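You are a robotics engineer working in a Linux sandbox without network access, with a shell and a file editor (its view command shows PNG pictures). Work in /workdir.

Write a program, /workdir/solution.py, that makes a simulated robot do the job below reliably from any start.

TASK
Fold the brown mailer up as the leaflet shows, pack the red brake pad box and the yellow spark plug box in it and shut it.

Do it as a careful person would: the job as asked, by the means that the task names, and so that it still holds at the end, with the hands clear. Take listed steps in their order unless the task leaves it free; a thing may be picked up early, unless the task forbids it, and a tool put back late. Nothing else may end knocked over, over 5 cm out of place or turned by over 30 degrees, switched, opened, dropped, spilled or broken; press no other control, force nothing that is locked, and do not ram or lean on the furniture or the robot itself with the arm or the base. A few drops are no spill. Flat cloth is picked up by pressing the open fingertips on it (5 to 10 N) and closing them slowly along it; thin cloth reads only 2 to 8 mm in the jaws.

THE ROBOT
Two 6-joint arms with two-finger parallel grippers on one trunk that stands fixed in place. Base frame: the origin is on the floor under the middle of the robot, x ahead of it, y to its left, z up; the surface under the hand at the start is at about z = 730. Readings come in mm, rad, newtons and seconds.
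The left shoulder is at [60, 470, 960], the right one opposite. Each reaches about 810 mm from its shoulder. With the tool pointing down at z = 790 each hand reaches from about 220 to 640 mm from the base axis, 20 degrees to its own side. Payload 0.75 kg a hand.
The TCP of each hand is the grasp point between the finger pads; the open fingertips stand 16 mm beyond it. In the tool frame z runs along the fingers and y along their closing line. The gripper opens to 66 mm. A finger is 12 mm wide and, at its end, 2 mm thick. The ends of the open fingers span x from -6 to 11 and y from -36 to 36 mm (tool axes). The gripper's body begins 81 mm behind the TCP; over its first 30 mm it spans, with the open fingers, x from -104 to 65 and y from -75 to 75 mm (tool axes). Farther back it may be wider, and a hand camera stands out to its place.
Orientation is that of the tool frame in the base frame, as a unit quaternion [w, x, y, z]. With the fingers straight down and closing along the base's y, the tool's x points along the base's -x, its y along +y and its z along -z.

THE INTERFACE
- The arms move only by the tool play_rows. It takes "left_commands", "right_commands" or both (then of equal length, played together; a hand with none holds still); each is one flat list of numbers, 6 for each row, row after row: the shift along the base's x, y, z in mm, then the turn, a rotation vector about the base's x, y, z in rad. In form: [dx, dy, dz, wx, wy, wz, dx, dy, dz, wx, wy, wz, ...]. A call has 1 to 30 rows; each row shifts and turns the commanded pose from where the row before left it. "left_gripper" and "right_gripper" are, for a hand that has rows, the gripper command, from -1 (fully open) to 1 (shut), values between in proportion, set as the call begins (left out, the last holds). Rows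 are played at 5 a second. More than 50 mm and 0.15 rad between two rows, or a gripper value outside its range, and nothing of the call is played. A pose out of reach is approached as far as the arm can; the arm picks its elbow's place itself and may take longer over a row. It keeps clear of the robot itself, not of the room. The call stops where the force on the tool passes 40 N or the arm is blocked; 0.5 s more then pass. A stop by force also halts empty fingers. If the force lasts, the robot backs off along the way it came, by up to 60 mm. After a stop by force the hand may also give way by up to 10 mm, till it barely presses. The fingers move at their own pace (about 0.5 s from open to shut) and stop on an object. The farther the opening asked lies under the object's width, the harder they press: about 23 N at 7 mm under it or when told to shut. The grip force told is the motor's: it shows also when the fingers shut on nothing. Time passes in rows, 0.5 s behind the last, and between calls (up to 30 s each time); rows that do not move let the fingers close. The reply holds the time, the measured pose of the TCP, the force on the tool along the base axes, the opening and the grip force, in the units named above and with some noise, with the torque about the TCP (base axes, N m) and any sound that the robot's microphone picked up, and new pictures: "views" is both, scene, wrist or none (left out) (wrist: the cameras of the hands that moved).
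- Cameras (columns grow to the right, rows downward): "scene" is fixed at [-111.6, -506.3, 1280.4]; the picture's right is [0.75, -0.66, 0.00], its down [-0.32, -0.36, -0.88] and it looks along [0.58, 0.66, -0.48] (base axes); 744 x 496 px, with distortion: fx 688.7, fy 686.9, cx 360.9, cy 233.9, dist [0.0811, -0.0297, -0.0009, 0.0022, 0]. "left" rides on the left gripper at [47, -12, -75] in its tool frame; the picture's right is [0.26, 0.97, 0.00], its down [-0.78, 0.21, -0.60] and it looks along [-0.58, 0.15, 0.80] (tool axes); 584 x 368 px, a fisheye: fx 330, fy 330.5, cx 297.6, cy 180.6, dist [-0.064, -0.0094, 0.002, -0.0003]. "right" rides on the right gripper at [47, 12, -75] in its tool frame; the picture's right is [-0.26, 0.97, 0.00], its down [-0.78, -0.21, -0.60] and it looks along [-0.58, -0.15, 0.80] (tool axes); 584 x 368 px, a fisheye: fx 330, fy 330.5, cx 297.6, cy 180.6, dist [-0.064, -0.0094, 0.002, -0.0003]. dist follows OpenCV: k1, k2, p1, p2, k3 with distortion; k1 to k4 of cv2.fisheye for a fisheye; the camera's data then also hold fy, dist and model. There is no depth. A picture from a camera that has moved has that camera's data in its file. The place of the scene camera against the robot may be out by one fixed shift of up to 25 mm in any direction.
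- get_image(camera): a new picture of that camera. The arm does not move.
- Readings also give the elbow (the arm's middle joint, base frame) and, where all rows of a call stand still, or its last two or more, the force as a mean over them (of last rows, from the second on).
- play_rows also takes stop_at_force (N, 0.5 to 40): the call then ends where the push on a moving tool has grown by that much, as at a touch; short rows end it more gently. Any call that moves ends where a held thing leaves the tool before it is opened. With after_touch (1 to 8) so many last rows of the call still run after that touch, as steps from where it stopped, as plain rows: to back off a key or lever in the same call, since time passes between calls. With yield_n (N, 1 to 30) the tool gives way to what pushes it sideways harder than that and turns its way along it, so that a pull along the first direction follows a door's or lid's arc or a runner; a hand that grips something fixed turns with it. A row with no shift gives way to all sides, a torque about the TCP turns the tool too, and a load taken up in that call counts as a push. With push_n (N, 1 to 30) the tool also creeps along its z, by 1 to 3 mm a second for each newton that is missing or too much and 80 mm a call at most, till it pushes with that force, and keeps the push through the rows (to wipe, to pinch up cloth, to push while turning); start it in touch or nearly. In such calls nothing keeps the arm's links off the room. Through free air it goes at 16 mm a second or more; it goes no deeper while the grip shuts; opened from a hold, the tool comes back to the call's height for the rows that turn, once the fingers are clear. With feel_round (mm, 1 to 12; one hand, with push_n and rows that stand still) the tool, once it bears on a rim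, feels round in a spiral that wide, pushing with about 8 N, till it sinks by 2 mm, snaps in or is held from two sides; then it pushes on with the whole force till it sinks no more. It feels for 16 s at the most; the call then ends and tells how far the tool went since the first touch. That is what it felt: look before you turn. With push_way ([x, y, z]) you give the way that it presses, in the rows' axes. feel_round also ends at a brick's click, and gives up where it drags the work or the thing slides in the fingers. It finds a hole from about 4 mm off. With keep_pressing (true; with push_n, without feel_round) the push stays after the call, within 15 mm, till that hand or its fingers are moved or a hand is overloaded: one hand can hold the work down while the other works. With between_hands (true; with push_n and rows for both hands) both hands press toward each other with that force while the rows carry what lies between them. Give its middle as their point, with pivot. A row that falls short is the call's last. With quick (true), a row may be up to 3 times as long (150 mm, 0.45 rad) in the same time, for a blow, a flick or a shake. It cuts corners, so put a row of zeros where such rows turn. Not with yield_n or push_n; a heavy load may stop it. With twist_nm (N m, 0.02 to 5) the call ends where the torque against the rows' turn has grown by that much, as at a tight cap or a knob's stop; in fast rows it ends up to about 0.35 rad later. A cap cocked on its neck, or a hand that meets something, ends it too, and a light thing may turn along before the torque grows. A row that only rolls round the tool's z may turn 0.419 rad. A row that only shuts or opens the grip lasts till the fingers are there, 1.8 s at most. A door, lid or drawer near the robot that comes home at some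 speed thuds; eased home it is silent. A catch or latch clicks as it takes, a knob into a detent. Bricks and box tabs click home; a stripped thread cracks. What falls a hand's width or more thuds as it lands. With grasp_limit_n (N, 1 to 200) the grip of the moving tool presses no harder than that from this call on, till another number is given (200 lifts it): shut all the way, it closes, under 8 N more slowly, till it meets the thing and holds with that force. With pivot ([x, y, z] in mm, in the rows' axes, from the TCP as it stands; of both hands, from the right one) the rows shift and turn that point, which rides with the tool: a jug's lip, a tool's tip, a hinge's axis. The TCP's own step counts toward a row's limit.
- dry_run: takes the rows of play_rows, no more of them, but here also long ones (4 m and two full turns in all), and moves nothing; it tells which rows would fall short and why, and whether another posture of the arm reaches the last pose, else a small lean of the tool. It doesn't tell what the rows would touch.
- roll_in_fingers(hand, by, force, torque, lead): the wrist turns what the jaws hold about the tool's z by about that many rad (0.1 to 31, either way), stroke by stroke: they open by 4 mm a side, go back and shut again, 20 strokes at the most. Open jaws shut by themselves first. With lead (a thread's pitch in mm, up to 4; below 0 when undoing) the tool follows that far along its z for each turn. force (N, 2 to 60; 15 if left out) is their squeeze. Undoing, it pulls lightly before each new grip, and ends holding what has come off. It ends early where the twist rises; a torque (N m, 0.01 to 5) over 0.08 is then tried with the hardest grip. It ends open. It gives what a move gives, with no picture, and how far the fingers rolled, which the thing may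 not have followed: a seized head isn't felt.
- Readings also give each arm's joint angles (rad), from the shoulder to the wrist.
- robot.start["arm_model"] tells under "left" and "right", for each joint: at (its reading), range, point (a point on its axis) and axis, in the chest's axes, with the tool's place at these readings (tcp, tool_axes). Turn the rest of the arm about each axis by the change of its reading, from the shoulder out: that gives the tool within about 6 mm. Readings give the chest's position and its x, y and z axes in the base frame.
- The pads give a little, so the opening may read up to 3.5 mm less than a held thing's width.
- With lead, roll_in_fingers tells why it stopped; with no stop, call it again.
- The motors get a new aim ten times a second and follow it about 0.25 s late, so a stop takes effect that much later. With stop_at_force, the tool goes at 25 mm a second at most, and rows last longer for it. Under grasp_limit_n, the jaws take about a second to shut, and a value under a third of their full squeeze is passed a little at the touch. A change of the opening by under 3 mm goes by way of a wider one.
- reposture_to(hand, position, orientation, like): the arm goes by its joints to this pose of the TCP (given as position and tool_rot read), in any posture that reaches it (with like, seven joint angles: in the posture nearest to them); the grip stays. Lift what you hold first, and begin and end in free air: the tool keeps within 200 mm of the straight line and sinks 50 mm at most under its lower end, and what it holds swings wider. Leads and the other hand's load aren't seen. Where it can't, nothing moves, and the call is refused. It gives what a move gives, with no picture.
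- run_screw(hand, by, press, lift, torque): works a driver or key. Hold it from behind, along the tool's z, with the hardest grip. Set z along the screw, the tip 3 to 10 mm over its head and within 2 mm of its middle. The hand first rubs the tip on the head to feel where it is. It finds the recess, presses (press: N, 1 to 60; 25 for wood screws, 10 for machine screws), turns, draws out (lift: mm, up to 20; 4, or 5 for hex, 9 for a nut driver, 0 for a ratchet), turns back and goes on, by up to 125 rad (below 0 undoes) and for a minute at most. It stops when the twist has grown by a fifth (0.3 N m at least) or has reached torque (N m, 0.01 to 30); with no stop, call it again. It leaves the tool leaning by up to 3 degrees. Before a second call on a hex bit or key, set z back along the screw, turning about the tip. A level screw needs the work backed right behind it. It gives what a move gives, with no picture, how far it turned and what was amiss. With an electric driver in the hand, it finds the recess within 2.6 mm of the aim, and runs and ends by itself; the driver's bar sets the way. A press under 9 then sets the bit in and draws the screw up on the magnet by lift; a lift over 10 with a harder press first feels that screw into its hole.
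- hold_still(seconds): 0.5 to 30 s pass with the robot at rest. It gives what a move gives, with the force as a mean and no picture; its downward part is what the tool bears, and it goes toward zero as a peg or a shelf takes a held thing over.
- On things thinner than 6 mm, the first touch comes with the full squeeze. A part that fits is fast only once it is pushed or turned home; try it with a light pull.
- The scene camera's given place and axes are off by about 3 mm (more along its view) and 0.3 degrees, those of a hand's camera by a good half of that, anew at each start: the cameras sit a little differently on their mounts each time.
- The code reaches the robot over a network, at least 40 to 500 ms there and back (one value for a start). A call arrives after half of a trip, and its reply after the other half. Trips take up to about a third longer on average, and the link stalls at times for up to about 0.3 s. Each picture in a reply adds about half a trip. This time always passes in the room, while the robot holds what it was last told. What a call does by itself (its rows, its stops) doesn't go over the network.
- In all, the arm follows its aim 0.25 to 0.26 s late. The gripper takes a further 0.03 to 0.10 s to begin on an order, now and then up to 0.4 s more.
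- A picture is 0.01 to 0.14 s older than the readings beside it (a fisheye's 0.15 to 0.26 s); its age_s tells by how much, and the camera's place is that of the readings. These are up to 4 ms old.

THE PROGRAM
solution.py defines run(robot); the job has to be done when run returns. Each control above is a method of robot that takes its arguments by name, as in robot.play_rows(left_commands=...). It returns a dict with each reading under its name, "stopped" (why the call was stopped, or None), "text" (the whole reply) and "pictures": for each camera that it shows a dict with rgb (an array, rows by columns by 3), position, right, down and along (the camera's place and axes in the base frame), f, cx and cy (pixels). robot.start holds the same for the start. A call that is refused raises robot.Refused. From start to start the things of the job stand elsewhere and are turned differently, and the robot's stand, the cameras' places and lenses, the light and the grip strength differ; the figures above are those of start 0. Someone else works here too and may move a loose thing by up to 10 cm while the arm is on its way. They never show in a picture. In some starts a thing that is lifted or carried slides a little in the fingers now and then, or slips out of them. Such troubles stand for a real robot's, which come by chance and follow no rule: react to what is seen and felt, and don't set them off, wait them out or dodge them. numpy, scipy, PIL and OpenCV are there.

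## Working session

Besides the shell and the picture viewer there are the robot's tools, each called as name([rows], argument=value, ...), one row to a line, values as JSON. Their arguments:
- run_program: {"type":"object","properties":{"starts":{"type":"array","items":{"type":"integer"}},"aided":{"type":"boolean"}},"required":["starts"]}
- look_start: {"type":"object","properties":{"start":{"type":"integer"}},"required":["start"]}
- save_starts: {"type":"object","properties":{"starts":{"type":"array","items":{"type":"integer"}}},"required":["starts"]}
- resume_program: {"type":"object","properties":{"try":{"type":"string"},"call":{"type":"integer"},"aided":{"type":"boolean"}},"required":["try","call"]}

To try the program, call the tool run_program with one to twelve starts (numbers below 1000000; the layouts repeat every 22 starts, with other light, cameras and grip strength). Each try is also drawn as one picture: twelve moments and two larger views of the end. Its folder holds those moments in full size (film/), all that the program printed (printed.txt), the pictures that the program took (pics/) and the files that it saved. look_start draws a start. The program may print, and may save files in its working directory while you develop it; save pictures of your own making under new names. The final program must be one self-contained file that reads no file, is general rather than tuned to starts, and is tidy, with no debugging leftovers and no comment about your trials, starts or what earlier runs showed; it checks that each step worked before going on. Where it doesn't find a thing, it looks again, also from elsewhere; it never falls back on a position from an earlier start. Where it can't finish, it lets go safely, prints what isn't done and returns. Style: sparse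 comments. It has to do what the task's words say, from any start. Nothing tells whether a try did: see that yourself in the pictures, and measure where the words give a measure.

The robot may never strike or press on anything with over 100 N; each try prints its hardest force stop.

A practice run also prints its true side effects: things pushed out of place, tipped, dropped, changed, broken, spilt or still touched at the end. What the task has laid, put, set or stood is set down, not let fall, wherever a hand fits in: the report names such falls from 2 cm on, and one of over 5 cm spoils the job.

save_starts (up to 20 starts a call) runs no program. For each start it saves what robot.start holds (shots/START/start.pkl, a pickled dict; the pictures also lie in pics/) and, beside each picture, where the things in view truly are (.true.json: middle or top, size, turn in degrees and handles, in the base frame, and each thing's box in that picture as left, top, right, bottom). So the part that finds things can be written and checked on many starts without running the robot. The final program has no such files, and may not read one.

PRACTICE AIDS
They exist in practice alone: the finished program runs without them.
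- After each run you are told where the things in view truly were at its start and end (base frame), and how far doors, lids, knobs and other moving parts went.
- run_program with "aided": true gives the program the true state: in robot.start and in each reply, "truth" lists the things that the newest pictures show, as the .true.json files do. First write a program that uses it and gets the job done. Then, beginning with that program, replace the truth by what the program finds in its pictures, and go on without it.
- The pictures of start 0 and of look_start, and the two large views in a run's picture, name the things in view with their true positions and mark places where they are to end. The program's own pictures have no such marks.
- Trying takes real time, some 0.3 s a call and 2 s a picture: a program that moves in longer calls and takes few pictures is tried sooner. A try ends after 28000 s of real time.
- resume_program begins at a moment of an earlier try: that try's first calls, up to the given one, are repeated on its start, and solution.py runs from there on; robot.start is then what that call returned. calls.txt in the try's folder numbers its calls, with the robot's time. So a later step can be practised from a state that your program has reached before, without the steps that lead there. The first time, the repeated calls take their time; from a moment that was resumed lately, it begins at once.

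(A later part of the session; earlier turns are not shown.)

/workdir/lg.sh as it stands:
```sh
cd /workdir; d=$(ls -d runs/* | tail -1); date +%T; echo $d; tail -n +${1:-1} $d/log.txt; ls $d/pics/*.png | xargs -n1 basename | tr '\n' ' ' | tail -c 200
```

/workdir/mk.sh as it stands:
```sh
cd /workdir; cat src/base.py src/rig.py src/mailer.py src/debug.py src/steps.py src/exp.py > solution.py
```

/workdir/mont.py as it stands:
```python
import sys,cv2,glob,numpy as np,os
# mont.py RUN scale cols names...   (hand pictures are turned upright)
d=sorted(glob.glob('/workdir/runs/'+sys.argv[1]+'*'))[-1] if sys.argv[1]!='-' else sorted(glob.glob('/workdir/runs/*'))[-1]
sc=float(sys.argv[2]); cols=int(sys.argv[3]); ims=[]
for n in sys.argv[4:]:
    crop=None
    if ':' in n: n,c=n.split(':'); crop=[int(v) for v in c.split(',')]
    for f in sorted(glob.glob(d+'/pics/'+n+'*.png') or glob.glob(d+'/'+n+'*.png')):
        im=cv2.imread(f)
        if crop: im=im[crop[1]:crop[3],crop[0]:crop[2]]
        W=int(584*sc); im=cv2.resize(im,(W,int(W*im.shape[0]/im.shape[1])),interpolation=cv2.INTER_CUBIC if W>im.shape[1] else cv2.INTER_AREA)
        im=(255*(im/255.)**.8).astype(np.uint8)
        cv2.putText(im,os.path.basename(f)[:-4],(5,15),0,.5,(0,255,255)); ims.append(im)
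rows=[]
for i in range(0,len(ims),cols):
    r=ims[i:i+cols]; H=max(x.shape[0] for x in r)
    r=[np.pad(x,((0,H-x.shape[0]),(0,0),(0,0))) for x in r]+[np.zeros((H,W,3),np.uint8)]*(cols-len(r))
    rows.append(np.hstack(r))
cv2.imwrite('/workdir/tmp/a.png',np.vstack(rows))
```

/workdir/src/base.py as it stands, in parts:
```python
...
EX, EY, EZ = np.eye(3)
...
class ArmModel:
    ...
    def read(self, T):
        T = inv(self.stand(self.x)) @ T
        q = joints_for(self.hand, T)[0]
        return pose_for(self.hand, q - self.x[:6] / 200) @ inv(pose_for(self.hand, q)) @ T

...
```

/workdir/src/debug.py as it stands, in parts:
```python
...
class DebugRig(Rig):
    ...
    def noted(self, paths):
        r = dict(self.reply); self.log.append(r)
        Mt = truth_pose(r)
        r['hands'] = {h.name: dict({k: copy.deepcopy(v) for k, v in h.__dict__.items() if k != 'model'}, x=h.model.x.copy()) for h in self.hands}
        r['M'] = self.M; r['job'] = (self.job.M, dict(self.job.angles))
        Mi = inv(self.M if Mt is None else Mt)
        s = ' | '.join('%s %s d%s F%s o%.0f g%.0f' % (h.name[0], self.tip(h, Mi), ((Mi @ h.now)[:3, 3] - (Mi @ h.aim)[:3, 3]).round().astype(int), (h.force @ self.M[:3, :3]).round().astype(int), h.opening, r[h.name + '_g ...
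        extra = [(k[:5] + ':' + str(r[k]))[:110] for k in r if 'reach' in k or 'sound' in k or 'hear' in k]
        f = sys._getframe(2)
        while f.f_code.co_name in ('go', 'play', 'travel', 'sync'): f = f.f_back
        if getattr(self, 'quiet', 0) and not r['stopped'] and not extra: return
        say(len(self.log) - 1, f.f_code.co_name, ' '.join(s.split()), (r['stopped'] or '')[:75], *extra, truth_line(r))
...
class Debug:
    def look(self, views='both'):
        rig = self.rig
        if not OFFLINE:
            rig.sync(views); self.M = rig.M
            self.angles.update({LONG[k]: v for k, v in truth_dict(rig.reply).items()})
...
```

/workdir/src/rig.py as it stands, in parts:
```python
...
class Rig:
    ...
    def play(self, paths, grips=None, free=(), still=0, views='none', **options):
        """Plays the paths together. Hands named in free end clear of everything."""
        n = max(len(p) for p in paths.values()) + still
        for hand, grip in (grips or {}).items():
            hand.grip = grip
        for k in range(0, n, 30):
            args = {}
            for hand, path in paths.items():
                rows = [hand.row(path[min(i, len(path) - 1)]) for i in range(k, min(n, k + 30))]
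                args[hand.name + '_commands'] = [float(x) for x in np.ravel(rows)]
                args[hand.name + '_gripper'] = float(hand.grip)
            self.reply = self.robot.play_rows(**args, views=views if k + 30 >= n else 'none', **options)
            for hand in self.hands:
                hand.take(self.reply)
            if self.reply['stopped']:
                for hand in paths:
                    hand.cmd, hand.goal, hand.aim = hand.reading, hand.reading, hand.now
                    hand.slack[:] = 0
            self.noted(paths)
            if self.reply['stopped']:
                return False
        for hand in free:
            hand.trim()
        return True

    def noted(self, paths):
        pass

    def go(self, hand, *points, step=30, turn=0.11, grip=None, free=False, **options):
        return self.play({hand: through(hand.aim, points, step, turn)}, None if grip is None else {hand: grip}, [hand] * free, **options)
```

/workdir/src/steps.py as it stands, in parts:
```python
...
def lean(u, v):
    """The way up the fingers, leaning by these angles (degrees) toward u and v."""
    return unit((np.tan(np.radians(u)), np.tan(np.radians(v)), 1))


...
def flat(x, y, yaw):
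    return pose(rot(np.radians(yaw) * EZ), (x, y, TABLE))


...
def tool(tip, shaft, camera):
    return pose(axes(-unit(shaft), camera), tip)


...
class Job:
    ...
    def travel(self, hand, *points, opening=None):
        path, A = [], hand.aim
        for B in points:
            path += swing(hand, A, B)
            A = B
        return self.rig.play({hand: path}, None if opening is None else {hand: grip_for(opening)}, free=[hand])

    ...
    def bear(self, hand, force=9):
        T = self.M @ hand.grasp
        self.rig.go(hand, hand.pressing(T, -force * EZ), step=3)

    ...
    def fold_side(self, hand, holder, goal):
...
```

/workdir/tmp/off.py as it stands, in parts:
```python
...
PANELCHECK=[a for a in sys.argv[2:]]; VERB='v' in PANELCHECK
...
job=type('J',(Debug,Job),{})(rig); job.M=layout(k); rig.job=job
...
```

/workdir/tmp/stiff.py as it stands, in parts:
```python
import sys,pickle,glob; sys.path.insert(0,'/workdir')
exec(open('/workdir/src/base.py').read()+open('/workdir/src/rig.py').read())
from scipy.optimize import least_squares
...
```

```bash
cd /workdir && sh lg.sh
```

```text
19:51:55
runs/033_start4
41 carry r [-51.4 -59.9 38.4] d[1 4 0] F[4 6 3] o2 g33  M380,130,732 1 t0 B=77 F=90 lt=1 rbe=-4 rfe=-1
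42 bear r [-52.4 -60. 37.9] d[ 4 13 20] F[ 1 3 13] o2 g33  M379,128,732 1 t0 F=88
43 look l [-28.7 241.6 50.5] d[-2 -1 3] F[ 2 1 -5] o30 g0  
44 fold_ear l [-80.4 156.4 52.6] d[-1 -1 1] F[-5 0 4] o0 g26  
45 fold_ear l [-76.4 123.5 30. ] d[-1 -2 2] F[-4 1 6] o0 g25  lbe=-2
46 fold_ear l [-24.7 73.3 26.4] d[ 3 3 -2] F[ 6 0 -9] o0 g26  M380,127,732 1 t0 lfe=133
47 hold_still l [-25. 73.2 27.5] d[ 2 3 -1] F[ 4 0 -7] o0 g26 | r [-52.7 -60. 38. ] d[ 4 13 20] F[-1 2 16] o2 g34  
48 fold_ear l [-25.1 168.6 66.5] d[ 2 3 -3] F[ 6 -1 -8] o0 g26  lfe=79
49 fold_ear l [ 77.2 156.9 53.2] d[-3 -2 4] F[-6 2 4] o0 g26  
50 fold_ear l [ 78.3 127.5 23.8] d[ 2 1 -2] F[-7 2 6] o0 g25  
51 fold_ear l [30.2 72.3 31.6] d[1 2 1] F[-6 4 6] o0 g26  M379,127,732 1 t0 B=80 lbe=136
52 hold_still l [30.8 71.9 31.1] d[2 1 0] F[-3 3 4] o0 g25 | r [-52.1 -60.1 37.9] d[ 5 12 20] F[ 0 1 16] o2 g33  B=79 lbe=137
53 fold_ear l [ 15.3 166.3 72.5] d[-1 0 0] F[ 5 -1 -8] o0 g26  lbe=81
54 look l [ 14.2 165.1 73.4] d[-2 -1 1] F[ 1 1 -7] o0 g26  
55 bear r [-51.5 -60.8 41.8] d[2 1 4] F[-2 -3 0] o2 g33  M381,129,735 1 t2 ro=1
56 let_go r [-51.7 -61.2 42.7] d[1 1 5] F[-2 -2 1] o24 g0  M380,130,732 1 t0 F=84
57 let_go r [ -52. -113.5 131. ] d[ 1 -1 -6] F[ 7 8 -6] o24 g0  
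58 park r [ -77.8 -336.8 202.4] d[0 1 2] F[ 7 7 -2] o24 g0  
59 hold l [-40.1 97.3 129.1] d[ 0 1 -1] F[ 9 -2 -4] o36 g0  
60 hold l [-53.3 72.7 69.7] d[ 0 1 -3] F[0 2 3] o36 g0  
61 hold l [-52.3 41.5 39.8] d[ 1 -1 2] F[-4 3 4] o36 g0  
62 hold l [-52.7 41.3 39.6] d[ 2 -2 2] F[ 4 -1 5] o2 g33  M382,129,732 1 t0 B=77 F=90
63 carry l [-53. 41.3 39.8] d[ 0 -1 2] F[0 0 6] o2 g33  M382,142,731 0 t0
64 bear l [-54.1 41.4 39.2] d[ 5 -9 12] F[-1 -3 18] o2 g33  M382,143,732 0 t0 F=88
65 look l [-54.2 41.3 39.2] d[ 5 -9 12] F[-2 -3 17] o2 g33  
66 fold_ear r [ -79.3 -158.5 52.9] d[ 0 -1 1] F[-3 -5 6] o0 g26  
67 fold_ear r [ -75.8 -124. 29.1] d[0 1 1] F[-3 -6 5] o0 g26  
68 fold_ear r [-20.2 -71.4 30.7] d[ 6 -2 2] F[-2 -7 5] o0 g25  rfe=131
69 hold_still l [-53.8 41.3 39.2] d[ 5 -9 12] F[-1 -2 20] o2 g33 | r [-20. -70. 30.2] d[6 0 2] F[-1 -4 4] o0 g25  rfe=132
70 fold_ear r [ -24. -164.1 67.1] d[ 0 1 -2] F[ 6 6 -7] o0 g25  rfe=78
71 fold_ear r [ 81.9 -156.6 54.3] d[-1 1 5] F[-5 -4 4] o0 g26  
72 fold_ear r [ 76.8 -126. 25.8] d[-1 -1 0] F[-9 -7 5] o0 g26  
73 fold_ear r [ 31.2 -70.9 29.5] d[ 2 -1 -2] F[-6 -9 5] o0 g25  B=71 rbe=129
74 hold_still l [-53.5 41.7 39.1] d[ 6 -8 12] F[-1 -2 19] o2 g33 | r [ 31.8 -70.1 29.3] d[ 3 0 -2] F[-3 -5 4] o0 g25  rbe=131
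75 fold_ear r [ 19.1 -167.1 68.6] d[ 3 -2 -4] F[ 6 6 -8] o0 g25  rbe=77
76 look l [-53.7 41.6 39.1] d[ 6 -8 12] F[-1 -2 21] o2 g32  
77 fold_side l [-53.4 46.5 53.1] d[2 0 0] F[ 2 -2 4] o2 g33  M385,149,756 -1 t13 F=90 lo=10 ro=-1
78 fold_side r [ -4.9 -243. 46.5] d[-1 0 1] F[-6 -5 4] o0 g25  M384,149,756 -1 t13
79 fold_side r [ -4.1 -208.4 35.3] d[0 0 0] F[-5 -5 4] o0 g25  M384,149,755 -1 t13
80 both l [-53.4 41.4 40.2] d[1 0 2] F[-1 2 -6] o2 g33 | r [ -4.3 -189.7 47.9] d[ 3 -2 -2] F[-6 -8 4] o0 g25  M385,147,732 0 t0 lo=1 ri=10 ro=21 rt=11
81 bear l [-53.6 41.5 39.3] d[ 6 -8 12] F[-1 -1 18] o2 g33  F=88 ro=22
82 fold_side r [ -2.3 -103.6 101.9] d[ 4 -3 -1] F[-7 -9 3] o0 g25  rfe=88 ri=7 ro=80 rt=8
83 bear l [-53.7 41.7 41.4] d[ 3 -2 3] F[ 0 0 -2] o2 g33  M387,145,733 0 t1 ri=5 ro=82 rt=6
84 both l [-52.6 41. 40. ] d[2 1 2] F[-4 7 4] o2 g33 | r [ -6. -102.7 99.7] d[ 2 0 -3] F[ 8 6 -6] o0 g25  M373,36,732 1 t0 F=90 ri=4 rt=5
85 bear l [-53.7 41.1 39.4] d[ 5 -9 14] F[-1 0 16] o2 g33  M373,35,732 1 t0 F=88 ro=83
86 fold_side r [ -3.3 -64.5 79.6] d[3 0 3] F[-4 -9 4] o0 g25  M373,35,731 1 t0 rfe=90 ri=13 ro=90 rt=50
87 fold_side r [ -3.4 -81.4 70.3] d[1 3 3] F[ 5 9 -2] o46 g0  rfe=89 ri=11 ro=84 rt=68
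88 fold_side r [ -3.3 -78.8 60.5] d[1 3 5] F[-3 -7 6] o46 g0  ri=20 rt=75
89 fold_side r [ -4.1 -79.3 50.6] d[1 3 4] F[-4 -7 6] o43 g0  M373,35,731 0 t0 ri=51 ro=87 rt=64
90 fold_side r [ -5.9 -79.6 42. ] d[0 5 5] F[-3 -8 5] o34 g1  ri=74 rt=61
91 fold_side r [ -6.7 -83.5 37.8] d[0 5 8] F[-4 -7 10] o25 g3  ri=97 ro=89 rt=54
92 fold_side r [ -6.6 -86.7 37.1] d[ 1 8 11] F[2 8 5] o15 g27  M373,35,731 1 t0 ri=115 ro=90 rt=49
93 fold_side r [ -7.9 -83.6 38.7] d[-1 11 13] F[-1 2 1] o26 g1  M373,35,732 0 t0 ri=104 rt=45
94 fold_side r [ -31.7 -153. 85.9] d[ 1 0 -2] F[ 3 10 -5] o26 g0  M371,32,732 -2 t0 rfe=85 ri=63 ro=50 rt=38
95 look l [-53.6 40.7 39.3] d[ 5 -9 14] F[-2 0 17] o2 g33  
.png 113_right.png 113_scene.png 114_right.png 114_scene.png 115_right.png 115_scene.png 116_right.png 116_scene.png 117_right.png 117_scene.png 119_right.png 119_scene.png 120_left.png 120_scene.png 
```

```bash
cd /workdir
cat > src/exp.py <<'E'


START, STATE = 4, ('033_start4', 76)
def script(j):
    L, R = j.L, j.R
    at = lambda u, w=75: j.M @ tool((u, -w, 45), lean(25, -54), EX)
    j.travel(R, at(85, 160), at(80))
    j.rig.go(R, at(52), step=4, still=10)
    j.rig.go(R, at(80), at(85, 160), step=10, free=True)
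    j.fold_side(R, L, flat(370, 30, 0))
    j.look()
E
cat > lg.sh <<'E'
cd /workdir; d=$(ls -d runs/* | tail -1); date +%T; echo $d; tail -n +${1:-1} $d/log.txt | sed 's/ F\[[^]]*\]//g; s/\.[0-9]*\([] ]\)/\1/g; s/\[ */[/g; s/ g0 / /'
E
python3 - <<'E'
s=open('/workdir/src/debug.py').read()
s=s.replace("        r = dict(self.reply); self.log.append(r)\n","        r = dict(self.reply); self.log.append(r)\n        for c, p in r['pictures'].items(): cv2.imwrite('c%d_%s.png' % (len(self.log) - 1, c), p['rgb'][:, :, ::-1])\n")
open('/workdir/src/debug.py','w').write(s)
E
sh mk.sh
```

```text
(no output)
```

resume_program(try="033_start4", call=76, aided=true)

```text
start 4: the program crashed; ended at 254 s after 6 calls; force stops 0; side effects: mailer front is still touched; picture: runs/034_start4/film.png
truly, at the start (base frame, mm): brown mailer middle [306.0, 24.0, 731.0], turned -98.0 degrees; red brake pad box middle [545.0, -137.0, 741.0], turned 14.0 degrees; brown mailer inside top [310.0, 24.0, 733.0], turned -98.0 degrees; yellow spark plug box middle [524.0, -251.0, 741.0], turned 76.0 degrees; round orange lens middle [405.0, -300.0, 754.0], turned -90.0 degrees; round orange lens middle [305.0, -300.0, 754.0], turned -90.0 degrees; chrome reflector bowl middle [370.0, -385.0, 741.0], turned -90.0 degrees; blue jet kit box middle [324.0, -230.0, 739.0], turned -90.0 degrees; large white bulb middle [280.0, -417.0, 757.0], turned -90.0 degrees; brown mailer left outer wall middle [324.0, 146.0, 731.0], turned to -0.0 degrees (shut 90.0, open 0.0); brown mailer left back ear middle [400.0, 124.0, 731.0], turned to 0.0 degrees (shut 90.0, open 0.0); brown mailer back wall middle [386.0, 13.0, 731.0], turned to -0.0 degrees (shut 90.0, open 0.0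); black lamp housing middle [485.0, -435.0, 744.0], turned -90.0 degrees; brown mailer left wall top middle [328.0, 178.0, 731.0], turned to -0.0 degrees (shut 90.0, open 0.0); red reflector button middle [360.0, -457.0, 737.0], turned -90.0 degrees; brown mailer left front ear middle [244.0, 147.0, 731.0], turned to -0.0 degrees (shut 90.0, open 0.0)
truly, at the end (base frame, mm): brown mailer middle [385.0, 148.0, 757.0], turned -91.0 degrees; brown mailer inside top [389.0, 148.0, 758.0], turned -91.0 degrees; yellow spark plug box middle [524.0, -251.0, 741.0], turned 76.0 degrees; brown mailer right back ear middle [418.0, 62.0, 808.0], turned to 77.1 degrees (shut 90.0, open 0.0); brown mailer front wall middle [333.0, 155.0, 785.0], turned to 89.6 degrees (shut 90.0, open 0.0); brown mailer left front ear middle [356.0, 246.0, 762.0], turned to 78.8 degrees (shut 90.0, open 0.0); brown mailer right outer wall middle [384.0, 29.0, 785.0], turned to 0.5 degrees (shut 90.0, open 0.0); brown mailer right wall top middle [384.0, -3.0, 793.0], turned to 0.0 degrees (shut 90.0, open 0.0); brown mailer left back ear middle [419.0, 245.0, 765.0], turned to 81.0 degrees (shut 90.0, open 0.0); brown mailer left outer wall middle [386.0, 268.0, 733.0], turned to 9.5 degrees (shut 90.0, open 0.0); brown mailer right lid wing middle [449.0, 72.0, 885.0], turned to 1.4 degrees (shut 90.0, open 0.0); brown mailer back wall middle [440.0, 154.0, 785.0], turned to 82.3 degrees (shut 90.0, open 0.0); brown mailer right front ear middle [355.0, 62.0, 806.0], turned to 78.1 degrees (shut 90.0, open 0.0); brown mailer right inner wall middle [383.0, -33.0, 800.0], turned to 0.0 degrees (shut 90.0, open 0.0); brown mailer left wall top middle [386.0, 300.0, 731.0], turned to 0.8 degrees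 (shut 90.0, open 0.0); brown mailer lid middle [451.0, 172.0, 861.0], turned to 0.3 degrees (shut 90.0, open 0.0)
truly, parts that move: brown mailer left outer wall turns from 90 (shut) to 0 (open) degrees: -0 at the start, -0 to 9.5 on the way, 9.5 at the end; brown mailer left back ear turns from 90 (shut) to 0 (open) degrees: 0 at the start, -1.7 to 137.3 on the way, 81 at the end; brown mailer back wall turns from 90 (shut) to 0 (open) degrees: -0 at the start, -0 to 82.3 on the way, 82.3 at the end; brown mailer left wall top turns from 90 (shut) to 0 (open) degrees: -0 at the start, -0 to 1 on the way, 0.8 at the end; brown mailer left front ear turns from 90 (shut) to 0 (open) degrees: -0 at the start, -0 to 133.5 on the way, 78.8 at the end; brown mailer right front ear turns from 90 (shut) to 0 (open) degrees: -1.3 at the start, -1.3 to 132.3 on the way, 78.1 at the end; brown mailer left inner wall turns from 90 (shut) to 0 (open) degrees: 0.9 at the start, 0.8 to 0.9 on the way, 0.8 at the end; brown mailer front wall turns from 90 (shut) to 0 (open) degrees: 89.6 at the start, 84.2 to 89.8 on the way, 89.6 at the end
Traceback (most recent call last):
  File "solution.py", line 391, in run
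    try: script(job)
         ~~~~~~^^^^^
  File "solution.py", line 595, in script
    j.fold_side(R, L, flat(370, 30, 0))
    ~~~~~~~~~~~^^^^^^^^^^^^^^^^^^^^^^^^
  File "solution.py", line 565, in fold_side
    self.travel(hand, moved(first, self.M[:3, :3] @ (0, s * 45, 80)), moved(first, self.M[:3, :3] @ (0, s * 35, 10)), opening=0)
    ~~~~~~~~~~~^^^^^^^^^^^^^^^^^^^^^^^^^^^^^^^^^^^^^^^^^^^^^^^^^^^^^^^^^^^^^^^^^^^^^^^^^^^^^^^^^^^^^^^^^^^^^^^^^^^^^^^^^^^^^^^^^
  File "solution.py", line 454, in travel
    return self.rig.play({hand: path}, None if opening is None else {hand: grip_for(opening)}, free=[hand])
           ~~~~~~~~~~~~~^^^^^^^^^^^^^^^^^^^^^^^^^^^^^^^^^^^^^^^^^^^^^^^^^^^^^^^^^^^^^^^^^^^^^^^^^^^^^^^^^^^
  File "solution.py", line 234, in play
    self.reply = self.robot.play_rows(**args, views=views if k + 30 >= n else 'none', **options)
                 ~~~~~~~~~~~~~~~~~~~~^^^^^^^^^^^^^^^^^^^^^^^^^^^^^^^^^^^^^^^^^^^^^^^^^^^^^^^^^^^
Refused: row 1 steps farther than a row can; nothing moved
```

```bash
cd /workdir && sh lg.sh
```

```text
19:59:23
runs/034_start4
77 script r [82 -115 48 ] d[0 0 3] o0 g25  M382,143,732 0 t0 B=71 F=89 lbe=81 lfe=79 rbe=77 rfe=78
78 script r [79 -78 47] d[-1 -3 3] o0 g25  B=82 rw=2
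79 script r [79 -78 47] d[27 -3 2] o0 g26  right:row 1 (row 1: joint 2, 6 at its end (1 is at the shoulder); short by 6 mm and 0 rad) 
80 script r [79 -78 47 ] d[-7 82 2] o0 g26  right:row 1 (row 1: joint 2, 6 at its end (1 is at the shoulder); short by 14 mm and 0 rad) 
81 fold_side l [-52 45 53] d[2 -1 1] o2 g33  M385,148,757 -1 t13 F=90 lo=9
```

```bash
cd /workdir && python3 - <<'E'
import pickle
L=pickle.load(open('runs/034_start4/log.pkl','rb'))
print(L[79]['text'][:1500]); print([k for k in L[79]])
E
sed -i 's/lean(25, -54), EX)/lean(35, -54), -EX)/' src/exp.py; sh mk.sh
```

```text
time_s: 250.4
left_position: [321.2, 192.6, 779.2]
left_tool_rot: [0.232, 0.697, 0.64, -0.225]
left_contact_force: [-0.3, -0.6, 20.0]
left_wrist_torque: [-0.22, 0.06, 0.13]
left_opening: 2.1
left_gripper_force: 33.0
left_joint angles: [0.531, 0.426, 0.0, 2.272, 1.435, 0.571, -2.431]
left_elbow: [214.1, 379.9, 1208.0]
right_position: [452.9, 54.6, 779.3]
right_tool_rot: [-0.428, 0.893, 0.073, -0.119]
right_contact_force: [4.7, 3.3, -0.7]
right_wrist_torque: [-0.09, 0.1, 0.2]
right_opening: 0.0
right_gripper_force: 25.7
right_joint angles: [0.698, 1.23, 0.0, 0.695, 1.007, 1.089, -3.049]
right_elbow: [292.1, -275.9, 1003.9]
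right hand out of reach, approached as far as the arm can: row 1 (row 1: joint 2, 6 at its end (1 is at the shoulder); short by 6.0 mm and 0.035 rad)
right joints allow a turn about the tool's z of: [6.109, 0.0]
chest position: [-0.1, 0.0, 960.1]
chest axes: [[1.0, 0.0, 0.0002], [0.0, 1.0, 0.0002], [-0.0002, -0.0002, 1.0]]
['stopped', 'text', 'time_s', 'left_position', 'left_tool_rot', 'left_contact_force', 'left_wrist_torque', 'left_opening', 'left_gripper_force', 'left_joint angles', 'left_elbow', 'right_position', 'right_tool_rot', 'right_contact_force', 'right_wrist_torque', 'right_opening', 'right_gripper_force', 'right_joint angles', 'right_elbow', 'right hand out of reach, approached as far as the arm can', "right joints allow a turn about the tool's z of", 'chest position', 'chest axes', 'truth', 'pictures', 'hands', 'M', 'job']
```

resume_program(try="033_start4", call=76, aided=true)

```text
start 4: the program crashed; ended at 244 s after 2 calls; force stops 0; side effects: mailer front is still touched; picture: runs/035_start4/film.png
truly, at the start (base frame, mm): brown mailer middle [306.0, 24.0, 731.0], turned -98.0 degrees; red brake pad box middle [545.0, -137.0, 741.0], turned 14.0 degrees; brown mailer inside top [310.0, 24.0, 733.0], turned -98.0 degrees; yellow spark plug box middle [524.0, -251.0, 741.0], turned 76.0 degrees; round orange lens middle [405.0, -300.0, 754.0], turned -90.0 degrees; round orange lens middle [305.0, -300.0, 754.0], turned -90.0 degrees; chrome reflector bowl middle [370.0, -385.0, 741.0], turned -90.0 degrees; blue jet kit box middle [324.0, -230.0, 739.0], turned -90.0 degrees; large white bulb middle [280.0, -417.0, 757.0], turned -90.0 degrees; brown mailer left outer wall middle [324.0, 146.0, 731.0],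 turned to -0.0 degrees (shut 90.0, open 0.0); brown mailer left back ear middle [400.0, 124.0, 731.0], turned to 0.0 degrees (shut 90.0, open 0.0); brown mailer back wall middle [386.0, 13.0, 731.0], turned to -0.0 degrees (shut 90.0, open 0.0); black lamp housing middle [485.0, -435.0, 744.0], turned -90.0 degrees; brown mailer left wall top middle [328.0, 178.0, 731.0], turned to -0.0 degrees (shut 90.0, open 0.0); red reflector button middle [360.0, -457.0, 737.0], turned -90.0 degrees; brown mailer left front ear middle [244.0, 147.0, 731.0], turned to -0.0 degrees (shut 90.0, open 0.0)
truly, at the end (base frame, mm): brown mailer middle [382.0, 143.0, 732.0], turned -90.0 degrees; red brake pad box middle [545.0, -136.0, 741.0], turned 14.0 degrees; brown mailer inside top [386.0, 143.0, 733.0], turned -90.0 degrees; yellow spark plug box middle [524.0, -251.0, 741.0], turned 76.0 degrees; brown mailer front wall middle [330.0, 144.0, 760.0], turned to 88.6 degrees (shut 90.0, open 0.0); brown mailer left front ear middle [352.0, 238.0, 760.0], turned to 78.8 degrees (shut 90.0, open 0.0); brown mailer right lid wing middle [467.0, 39.0, 834.0], turned to 0.0 degrees (shut 90.0, open 0.0); brown mailer right back ear middle [421.0, 48.0, 765.0], turned to 77.2 degrees (shut 90.0, open 0.0); brown mailer left back ear middle [422.0, 236.0, 765.0], turned to 81.0 degrees (shut 90.0, open 0.0); brown mailer left outer wall middle [383.0, 266.0, 732.0], turned to 0.2 degrees (shut 90.0, open 0.0); brown mailer right wall top middle [381.0, -12.0, 732.0], turned to 0.0 degrees (shut 90.0, open 0.0); brown mailer right outer wall middle [381.0, 21.0, 732.0], turned to 0.5 degrees (shut 90.0, open 0.0); brown mailer right inner wall middle [381.0, -43.0, 732.0], turned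 to 0.0 degrees (shut 90.0, open 0.0); brown mailer back wall middle [443.0, 143.0, 759.0], turned to 71.2 degrees (shut 90.0, open 0.0); brown mailer left wall top middle [383.0, 298.0, 732.0], turned to 0.8 degrees (shut 90.0, open 0.0); brown mailer right front ear middle [351.0, 49.0, 760.0], turned to 78.1 degrees (shut 90.0, open 0.0)
truly, parts that move: brown mailer left outer wall turns from 90 (shut) to 0 (open) degrees: -0 at the start, -0 to 0.2 on the way, 0.2 at the end; brown mailer left back ear turns from 90 (shut) to 0 (open) degrees: 0 at the start, 0 to 81 on the way, 81 at the end; brown mailer back wall turns from 90 (shut) to 0 (open) degrees: -0 at the start, -0 to 71.2 on the way, 71.2 at the end; brown mailer left wall top turns from 90 (shut) to 0 (open) degrees: -0 at the start, -0 to 0.8 on the way, 0.8 at the end; brown mailer left front ear turns from 90 (shut) to 0 (open) degrees: -0 at the start, -0 to 78.8 on the way, 78.8 at the end; brown mailer front wall turns from 90 (shut) to 0 (open) degrees: 88.6 at the start, 88.6 to 88.6 on the way, 88.6 at the end; brown mailer right inner wall turns from 90 (shut) to 0 (open) degrees: 0 at the start, 0 to 0 on the way, 0 at the end; brown mailer right wall top turns from 90 (shut) to 0 (open) degrees: 0 at the start, 0 to 0 on the way, 0 at the end
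Traceback (most recent call last):
  File "solution.py", line 391, in run
    try: script(job)
         ~~~~~~^^^^^
  File "solution.py", line 593, in script
    j.rig.go(R, at(52), step=4, still=10)
    ~~~~~~~~^^^^^^^^^^^^^^^^^^^^^^^^^^^^^
  File "solution.py", line 252, in go
    return self.play({hand: through(hand.aim, points, step, turn)}, None if grip is None else {hand: grip}, [hand] * free, **options)
           ~~~~~~~~~^^^^^^^^^^^^^^^^^^^^^^^^^^^^^^^^^^^^^^^^^^^^^^^^^^^^^^^^^^^^^^^^^^^^^^^^^^^^^^^^^^^^^^^^^^^^^^^^^^^^^^^^^^^^^^^^^
  File "solution.py", line 234, in play
    self.reply = self.robot.play_rows(**args, views=views if k + 30 >= n else 'none', **options)
                 ~~~~~~~~~~~~~~~~~~~~^^^^^^^^^^^^^^^^^^^^^^^^^^^^^^^^^^^^^^^^^^^^^^^^^^^^^^^^^^^
Refused: row 1 steps farther than a row can; nothing moved
```

```bash
cd /workdir && sh lg.sh
```

```text
20:00:59
runs/035_start4
77 script r [81 -136 49] d[1 -61 5] o0 g26  right:row 26 (row 26: joint 2 at its end (1 is at the shoulder); short by 7 mm and 0 rad) M382,143,732 0 t0 B=71 F=89 lbe=81 lfe=79 rbe=77 rfe=78
```

```bash
cd /workdir && python3 - <<'E'
s=open('/workdir/src/rig.py').read()
s=s.replace("""            if self.reply['stopped']:
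                for hand in paths:
                    hand.cmd, hand.goal, hand.aim = hand.reading, hand.reading, hand.now
                    hand.slack[:] = 0
            self.noted(paths)
            if self.reply['stopped']:
""","""            halted = self.reply['stopped'] or any('out of reach' in key for key in self.reply)
            if halted:
                for hand in paths:
                    hand.cmd, hand.goal, hand.aim = hand.reading, hand.reading, hand.now
                    hand.slack[:] = 0
            self.noted(paths)
            if halted:
""")
open('/workdir/src/rig.py','w').write(s)
s=open('/workdir/tmp/off.py').read()
s=s.replace("script(job)\n","""if STATE and 'r' in PANELCHECK:
    r=pickle.load(open('/workdir/runs/%s/log.pkl'%STATE[0],'rb'))[STATE[1]]; job.M,job.angles=r['job']; job.edge=303
    for h in rig.hands: h.__dict__.update({k:v for k,v in r['hands'][h.name].items() if k!='x'})
script(job)
""")
open('/workdir/tmp/off.py','w').write(s)
E
cat > src/exp.py <<'E'


START, STATE = 4, ('033_start4', 76)
def script(j):
    L, R = j.L, j.R
    at = lambda z, w=78: j.M @ tool((30, -w, z), lean(-25, -54), EX)
    j.travel(R, at(75, 160), at(72))
    j.rig.go(R, at(51), step=4, still=5)
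    j.rig.go(R, at(72), at(75, 160), step=10, free=True)
    j.fold_side(R, L, flat(370, 30, 0))
    j.look()
E
sh mk.sh; python3 tmp/off.py 4 r v
```

```text
both:563<fold_side [l eye/front 2]
time 46
```

resume_program(try="033_start4", call=76, aided=true)

```text
start 4: the program ran to its end; ended at 289 s after 22 calls; force stops 0; side effects: mailer front is still touched; picture: runs/036_start4/film.png
truly, at the start (base frame, mm): brown mailer middle [306.0, 24.0, 731.0], turned -98.0 degrees; red brake pad box middle [545.0, -137.0, 741.0], turned 14.0 degrees; brown mailer inside top [310.0, 24.0, 733.0], turned -98.0 degrees; yellow spark plug box middle [524.0, -251.0, 741.0], turned 76.0 degrees; round orange lens middle [405.0, -300.0, 754.0], turned -90.0 degrees; round orange lens middle [305.0, -300.0, 754.0], turned -90.0 degrees; chrome reflector bowl middle [370.0, -385.0, 741.0], turned -90.0 degrees; blue jet kit box middle [324.0, -230.0, 739.0], turned -90.0 degrees; large white bulb middle [280.0, -417.0, 757.0], turned -90.0 degrees; brown mailer left outer wall middle [324.0, 146.0, 731.0], turned to -0.0 degrees (shut 90.0, open 0.0); brown mailer left back ear middle [400.0, 124.0, 731.0], turned to 0.0 degrees (shut 90.0, open 0.0); brown mailer back wall middle [386.0, 13.0, 731.0], turned to -0.0 degrees (shut 90.0, open 0.0); black lamp housing middle [485.0, -435.0, 744.0], turned -90.0 degrees; brown mailer left wall top middle [328.0, 178.0, 731.0], turned to -0.0 degrees (shut 90.0, open 0.0); red reflector button middle [360.0, -457.0, 737.0], turned -90.0 degrees; brown mailer left front ear middle [244.0, 147.0, 731.0], turned to -0.0 degrees (shut 90.0, open 0.0)
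truly, at the end (base frame, mm): brown mailer middle [371.0, 34.0, 732.0], turned -91.0 degrees; red brake pad box middle [545.0, -137.0, 741.0], turned 14.0 degrees; brown mailer inside top [375.0, 33.0, 733.0], turned -91.0 degrees; yellow spark plug box middle [524.0, -251.0, 741.0], turned 76.0 degrees; brown mailer front wall middle [319.0, 35.0, 760.0], turned to 88.0 degrees (shut 90.0, open 0.0); brown mailer left front ear middle [343.0, 129.0, 760.0], turned to 78.8 degrees (shut 90.0, open 0.0); brown mailer right wall top middle [368.0, -97.0, 780.0], turned to 39.0 degrees (shut 90.0, open 0.0); brown mailer right inner wall middle [369.0, -72.0, 796.0], turned to 63.6 degrees (shut 90.0, open 0.0); brown mailer right front ear middle [339.0, -58.0, 760.0], turned to 84.5 degrees (shut 90.0, open 0.0); brown mailer right outer wall middle [369.0, -78.0, 754.0], turned to 50.3 degrees (shut 90.0, open 0.0); brown mailer left back ear middle [412.0, 126.0, 764.0], turned to 80.9 degrees (shut 90.0, open 0.0); brown mailer left outer wall middle [375.0, 156.0, 732.0], turned to 0.8 degrees (shut 90.0, open 0.0); brown mailer back wall middle [431.0, 32.0, 760.0], turned to 73.7 degrees (shut 90.0, open 0.0); brown mailer left wall top middle [375.0, 188.0, 732.0], turned to 0.8 degrees (shut 90.0, open 0.0); brown mailer right lid wing middle [450.0, -72.0, 836.0], turned to 0.0 degrees (shut 90.0, open 0.0); blue jet kit box middle [324.0, -230.0, 739.0], turned -90.0 degrees
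truly, parts that move: brown mailer left outer wall turns from 90 (shut) to 0 (open) degrees: -0 at the start, -0 to 10 on the way, 0.8 at the end; brown mailer left back ear turns from 90 (shut) to 0 (open) degrees: 0 at the start, 0 to 81 on the way, 80.9 at the end; brown mailer back wall turns from 90 (shut) to 0 (open) degrees: -0 at the start, -0 to 73.8 on the way, 73.7 at the end; brown mailer left wall top turns from 90 (shut) to 0 (open) degrees: -0 at the start, -0 to 0.8 on the way, 0.8 at the end; brown mailer left front ear turns from 90 (shut) to 0 (open) degrees: -0 at the start, -0 to 78.8 on the way, 78.8 at the end; brown mailer front wall turns from 90 (shut) to 0 (open) degrees: 88.6 at the start, 87.8 to 89.6 on the way, 88 at the end; brown mailer right inner wall turns from 90 (shut) to 0 (open) degrees: 0 at the start, 0 to 116.2 on the way, 63.6 at the end; brown mailer right wall top turns from 90 (shut) to 0 (open) degrees: 0 at the start, 0 to 75.6 on the way, 39 at the end
```

```bash
cd /workdir && sh lg.sh
```

```text
20:05:49
runs/036_start4
77 script r [26 -77 75] d[-4 1 4] o0 g26  M382,143,732 0 t0 B=71 F=89 lbe=81 lfe=79 rbe=77 rfe=78
78 script r [35 -76 55 ] d[5 2 4] o0 g25  M382,143,731 0 t0 rbe=81
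79 script r [33 -161 71] d[3 -1 -4] o0 g26  M382,143,732 0 t0 B=73 rbe=77
80 fold_side l [-53 46 53] d[1 0 1] o2 g33  M385,148,756 0 t13 lo=10
81 fold_side r [-2 -244 45] d[1 -1 1] o0 g25  M384,149,755 -1 t13
82 fold_side r [-3 -207 35] d[0 1 0] o0 g26  M383,149,755 -1 t13
83 both l [-53 41 39] d[1 -1 2] o2 g33 | r [-5 -191 47] d[1 -4 -2] o0 g25  M385,146,732 0 t0 lo=1 ri=10 ro=21 rt=11
84 bear l [-54 41 39] d[6 -9 12] o2 g33  
85 fold_side r [-3 -101 103] d[3 -1 1] o0 g26  rfe=88 ri=7 ro=80 rt=8
86 bear l [-53 41 40] d[2 -1 3] o2 g33  M386,145,733 0 t1 ro=82 rt=7
87 both l [-52 40 39] d[3 1 2] o2 g33 | r [-8 -103 101] d[0 0 -2] o0 g26  M374,36,732 1 t0 F=90 ri=4 rt=5
88 bear l [-54 41 39] d[6 -8 14] o2 g33  F=88
89 fold_side r [-6 -64 78 ] d[1 1 1] o0 g25  M374,36,731 1 t0 rfe=90 ri=13 ro=90 rt=52
90 fold_side r [-5 -82 69] d[0 3 2] o46 g1  rfe=89 ri=11 ro=82 rt=71
91 fold_side r [-4 -80 59] d[1 3 4] o46  ri=21 rt=76
92 fold_side r [-6 -79 52] d[1 4 6] o43  ri=54 ro=87 rt=60
93 fold_side r [-9 -80 41] d[-2 5 4] o34 g1  ri=73 rt=62
94 fold_side r [-9 -83 37] d[-1 7 7] o25 g3  ri=95 ro=89 rt=56
95 fold_side r [-9 -87 36] d[-1 8 11] o13 g28  rfe=90 ri=116 ro=90 rt=52
96 fold_side r [-10 -85 38] d[-2 11 12] o26 g1  M374,36,732 1 t0 B=74 ri=105 rt=46
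97 fold_side r [-34 -152 87] d[-1 2 -1] o26  M371,34,732 -1 t0 rfe=85 ri=64 ro=50 rt=39
98 look l [-53 41 39] d[5 -8 14] o2 g32  
```

```bash
cd /workdir && cat > src/exp.py <<'E'


START, STATE = 4, ('033_start4', 76)
def script(j):
    L, R = j.L, j.R
    at = lambda u, w=103: j.M @ tool((u, -w, 112), lean(0, -62), -EX)
    j.travel(R, at(40, 180), at(115, 160), at(115))
    j.rig.go(R, at(42), step=6, still=15)
    j.rig.go(R, at(90), at(90, 180), step=10, free=True)
    j.fold_side(R, L, flat(370, 30, 0))
    j.look()
E
sh mk.sh; python3 tmp/off.py 4 r v; python3 mont.py 036 0.9 3 c93_right c95_right c95_scene:200,130,500,330
```

```text
both:563<fold_side [l eye/front 2]
time 50
```

resume_program(try="033_start4", call=76, aided=true)

```text
start 4: the program ran to its end; ended at 292 s after 22 calls; force stops 0; side effects: mailer front is still touched; picture: runs/037_start4/film.png
truly, at the start (base frame, mm): brown mailer middle [306.0, 24.0, 731.0], turned -98.0 degrees; red brake pad box middle [545.0, -137.0, 741.0], turned 14.0 degrees; brown mailer inside top [310.0, 24.0, 733.0], turned -98.0 degrees; yellow spark plug box middle [524.0, -251.0, 741.0], turned 76.0 degrees; round orange lens middle [405.0, -300.0, 754.0], turned -90.0 degrees; round orange lens middle [305.0, -300.0, 754.0], turned -90.0 degrees; chrome reflector bowl middle [370.0, -385.0, 741.0], turned -90.0 degrees; blue jet kit box middle [324.0, -230.0, 739.0], turned -90.0 degrees; large white bulb middle [280.0, -417.0, 757.0], turned -90.0 degrees; brown mailer left outer wall middle [324.0, 146.0, 731.0], turned to -0.0 degrees (shut 90.0, open 0.0); brown mailer left back ear middle [400.0, 124.0, 731.0], turned to 0.0 degrees (shut 90.0, open 0.0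); brown mailer back wall middle [386.0, 13.0, 731.0], turned to -0.0 degrees (shut 90.0, open 0.0); black lamp housing middle [485.0, -435.0, 744.0], turned -90.0 degrees; brown mailer left wall top middle [328.0, 178.0, 731.0], turned to -0.0 degrees (shut 90.0, open 0.0); red reflector button middle [360.0, -457.0, 737.0], turned -90.0 degrees; brown mailer left front ear middle [244.0, 147.0, 731.0], turned to -0.0 degrees (shut 90.0, open 0.0)
truly, at the end (base frame, mm): brown mailer middle [374.0, 35.0, 732.0], turned -91.0 degrees; red brake pad box middle [545.0, -137.0, 741.0], turned 14.0 degrees; brown mailer inside top [378.0, 35.0, 733.0], turned -91.0 degrees; yellow spark plug box middle [524.0, -251.0, 741.0], turned 76.0 degrees; brown mailer front wall middle [321.0, 36.0, 760.0], turned to 87.9 degrees (shut 90.0, open 0.0); brown mailer left front ear middle [344.0, 130.0, 760.0], turned to 78.8 degrees (shut 90.0, open 0.0); brown mailer right wall top middle [372.0, -95.0, 780.0], turned to 42.9 degrees (shut 90.0, open 0.0); brown mailer right inner wall middle [372.0, -69.0, 795.0], turned to 61.0 degrees (shut 90.0, open 0.0); brown mailer right front ear middle [342.0, -57.0, 760.0], turned to 84.4 degrees (shut 90.0, open 0.0); brown mailer right outer wall middle [372.0, -77.0, 754.0], turned to 50.4 degrees (shut 90.0, open 0.0); brown mailer left back ear middle [409.0, 128.0, 762.0], turned to 80.9 degrees (shut 90.0, open 0.0); brown mailer left outer wall middle [375.0, 157.0, 732.0], turned to 0.8 degrees (shut 90.0, open 0.0); brown mailer back wall middle [430.0, 34.0, 760.0], turned to 80.6 degrees (shut 90.0, open 0.0); brown mailer right lid wing middle [440.0, -69.0, 839.0], turned to 1.4 degrees (shut 90.0, open 0.0); brown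 mailer left wall top middle [376.0, 190.0, 732.0], turned to 0.8 degrees (shut 90.0, open 0.0); brown mailer lid middle [442.0, 34.0, 838.0], turned to 0.5 degrees (shut 90.0, open 0.0)
truly, parts that move: brown mailer left outer wall turns from 90 (shut) to 0 (open) degrees: -0 at the start, -0 to 10.1 on the way, 0.8 at the end; brown mailer left back ear turns from 90 (shut) to 0 (open) degrees: 0 at the start, 0 to 81 on the way, 80.9 at the end; brown mailer back wall turns from 90 (shut) to 0 (open) degrees: -0 at the start, -0 to 92.7 on the way, 80.6 at the end; brown mailer left wall top turns from 90 (shut) to 0 (open) degrees: -0 at the start, -0 to 0.8 on the way, 0.8 at the end; brown mailer left front ear turns from 90 (shut) to 0 (open) degrees: -0 at the start, -0 to 78.8 on the way, 78.8 at the end; brown mailer front wall turns from 90 (shut) to 0 (open) degrees: 88.6 at the start, 87.7 to 90.5 on the way, 87.9 at the end; brown mailer right inner wall turns from 90 (shut) to 0 (open) degrees: 0 at the start, 0 to 110.7 on the way, 61 at the end; brown mailer right wall top turns from 90 (shut) to 0 (open) degrees: 0 at the start, 0 to 83.8 on the way, 42.9 at the end
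```

```bash
cd /workdir && sh lg.sh
```

```text
20:11:18
runs/037_start4
77 script r [110 -100 114] d[-5 2 2] o0 g26  M382,143,732 0 t0 B=71 F=89 lbe=81 lfe=79 rbe=77 rfe=78
78 script r [49 -107 109] d[6 -4 -2] o0 g25  M382,143,733 -1 t2 B=93 F=90 lid=2 rw=6
79 script r [94 -182 107] d[4 -2 -4] o0 g25  M382,143,732 -1 t0 B=84 F=88 rw=2
80 fold_side l [-53 45 53] d[2 0 1] o2 g33  M385,148,756 0 t13 lo=10
81 fold_side r [-5 -244 47] d[0 -1 3] o0 g25  
82 fold_side r [-3 -208 34] d[1 0 0] o0 g25  
83 both l [-53 41 40 ] d[1 -2 2] o2 g33 | r [-5 -188 47] d[0 -3 -2] o0 g25  M385,144,733 0 t1 B=82 lo=1 ri=10 ro=22 rt=11
84 bear l [-54 41 39] d[6 -9 12] o2 g33  M384,144,732 -1 t0 ro=24
85 fold_side r [-2 -99 104 ] d[2 -1 1] o0 g25  M384,145,732 -1 t0 B=79 rfe=88 ri=7 ro=82 rt=8
86 bear l [-53 41 41] d[2 -1 3] o2 g33  M386,144,733 0 t1 ri=6 ro=83 rt=6
87 both l [-53 41 39] d[3 2 1] o2 g33 | r [-8 -103 100] d[0 -1 -2] o0 g25  M375,36,732 0 t0 F=90 ri=4 ro=82 rt=5
88 bear l [-53 41 39] d[7 -8 14] o2 g33  F=88
89 fold_side r [-6 -64 78] d[2 1 2] o0 g25  M375,36,731 0 t0 rfe=90 ri=13 ro=90 rt=52
90 fold_side r [-4 -82 70] d[0 4 3] o46 g1  rfe=89 ri=11 ro=86 rt=65
91 fold_side r [-4 -81 58] d[1 1 3] o46  ro=84 rt=84
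92 fold_side r [-5 -79 51] d[1 4 5] o43 g1  ri=37 ro=87 rt=75
93 fold_side r [-8 -79 42] d[-1 5 5] o34 g1  ri=54 rt=78
94 fold_side r [-9 -84 34] d[-1 5 4] o24 g1  B=80 ri=80 ro=88 rt=76
95 fold_side r [-9 -90 34] d[1 7 8] o8 g34  M376,37,731 1 t0 ri=111 ro=90 rt=69
96 fold_side r [-9 -90 34] d[0 7 8] o26 g1  M376,37,732 1 t0 B=81 ri=99 ro=89 rt=64
97 fold_side r [-37 -154 87] d[0 2 -1] o26  M374,35,732 -1 t0 lid=0 rfe=84 ri=61 ro=50 rt=43
98 look l [-54 41 39] d[7 -7 14] o2 g33  
```

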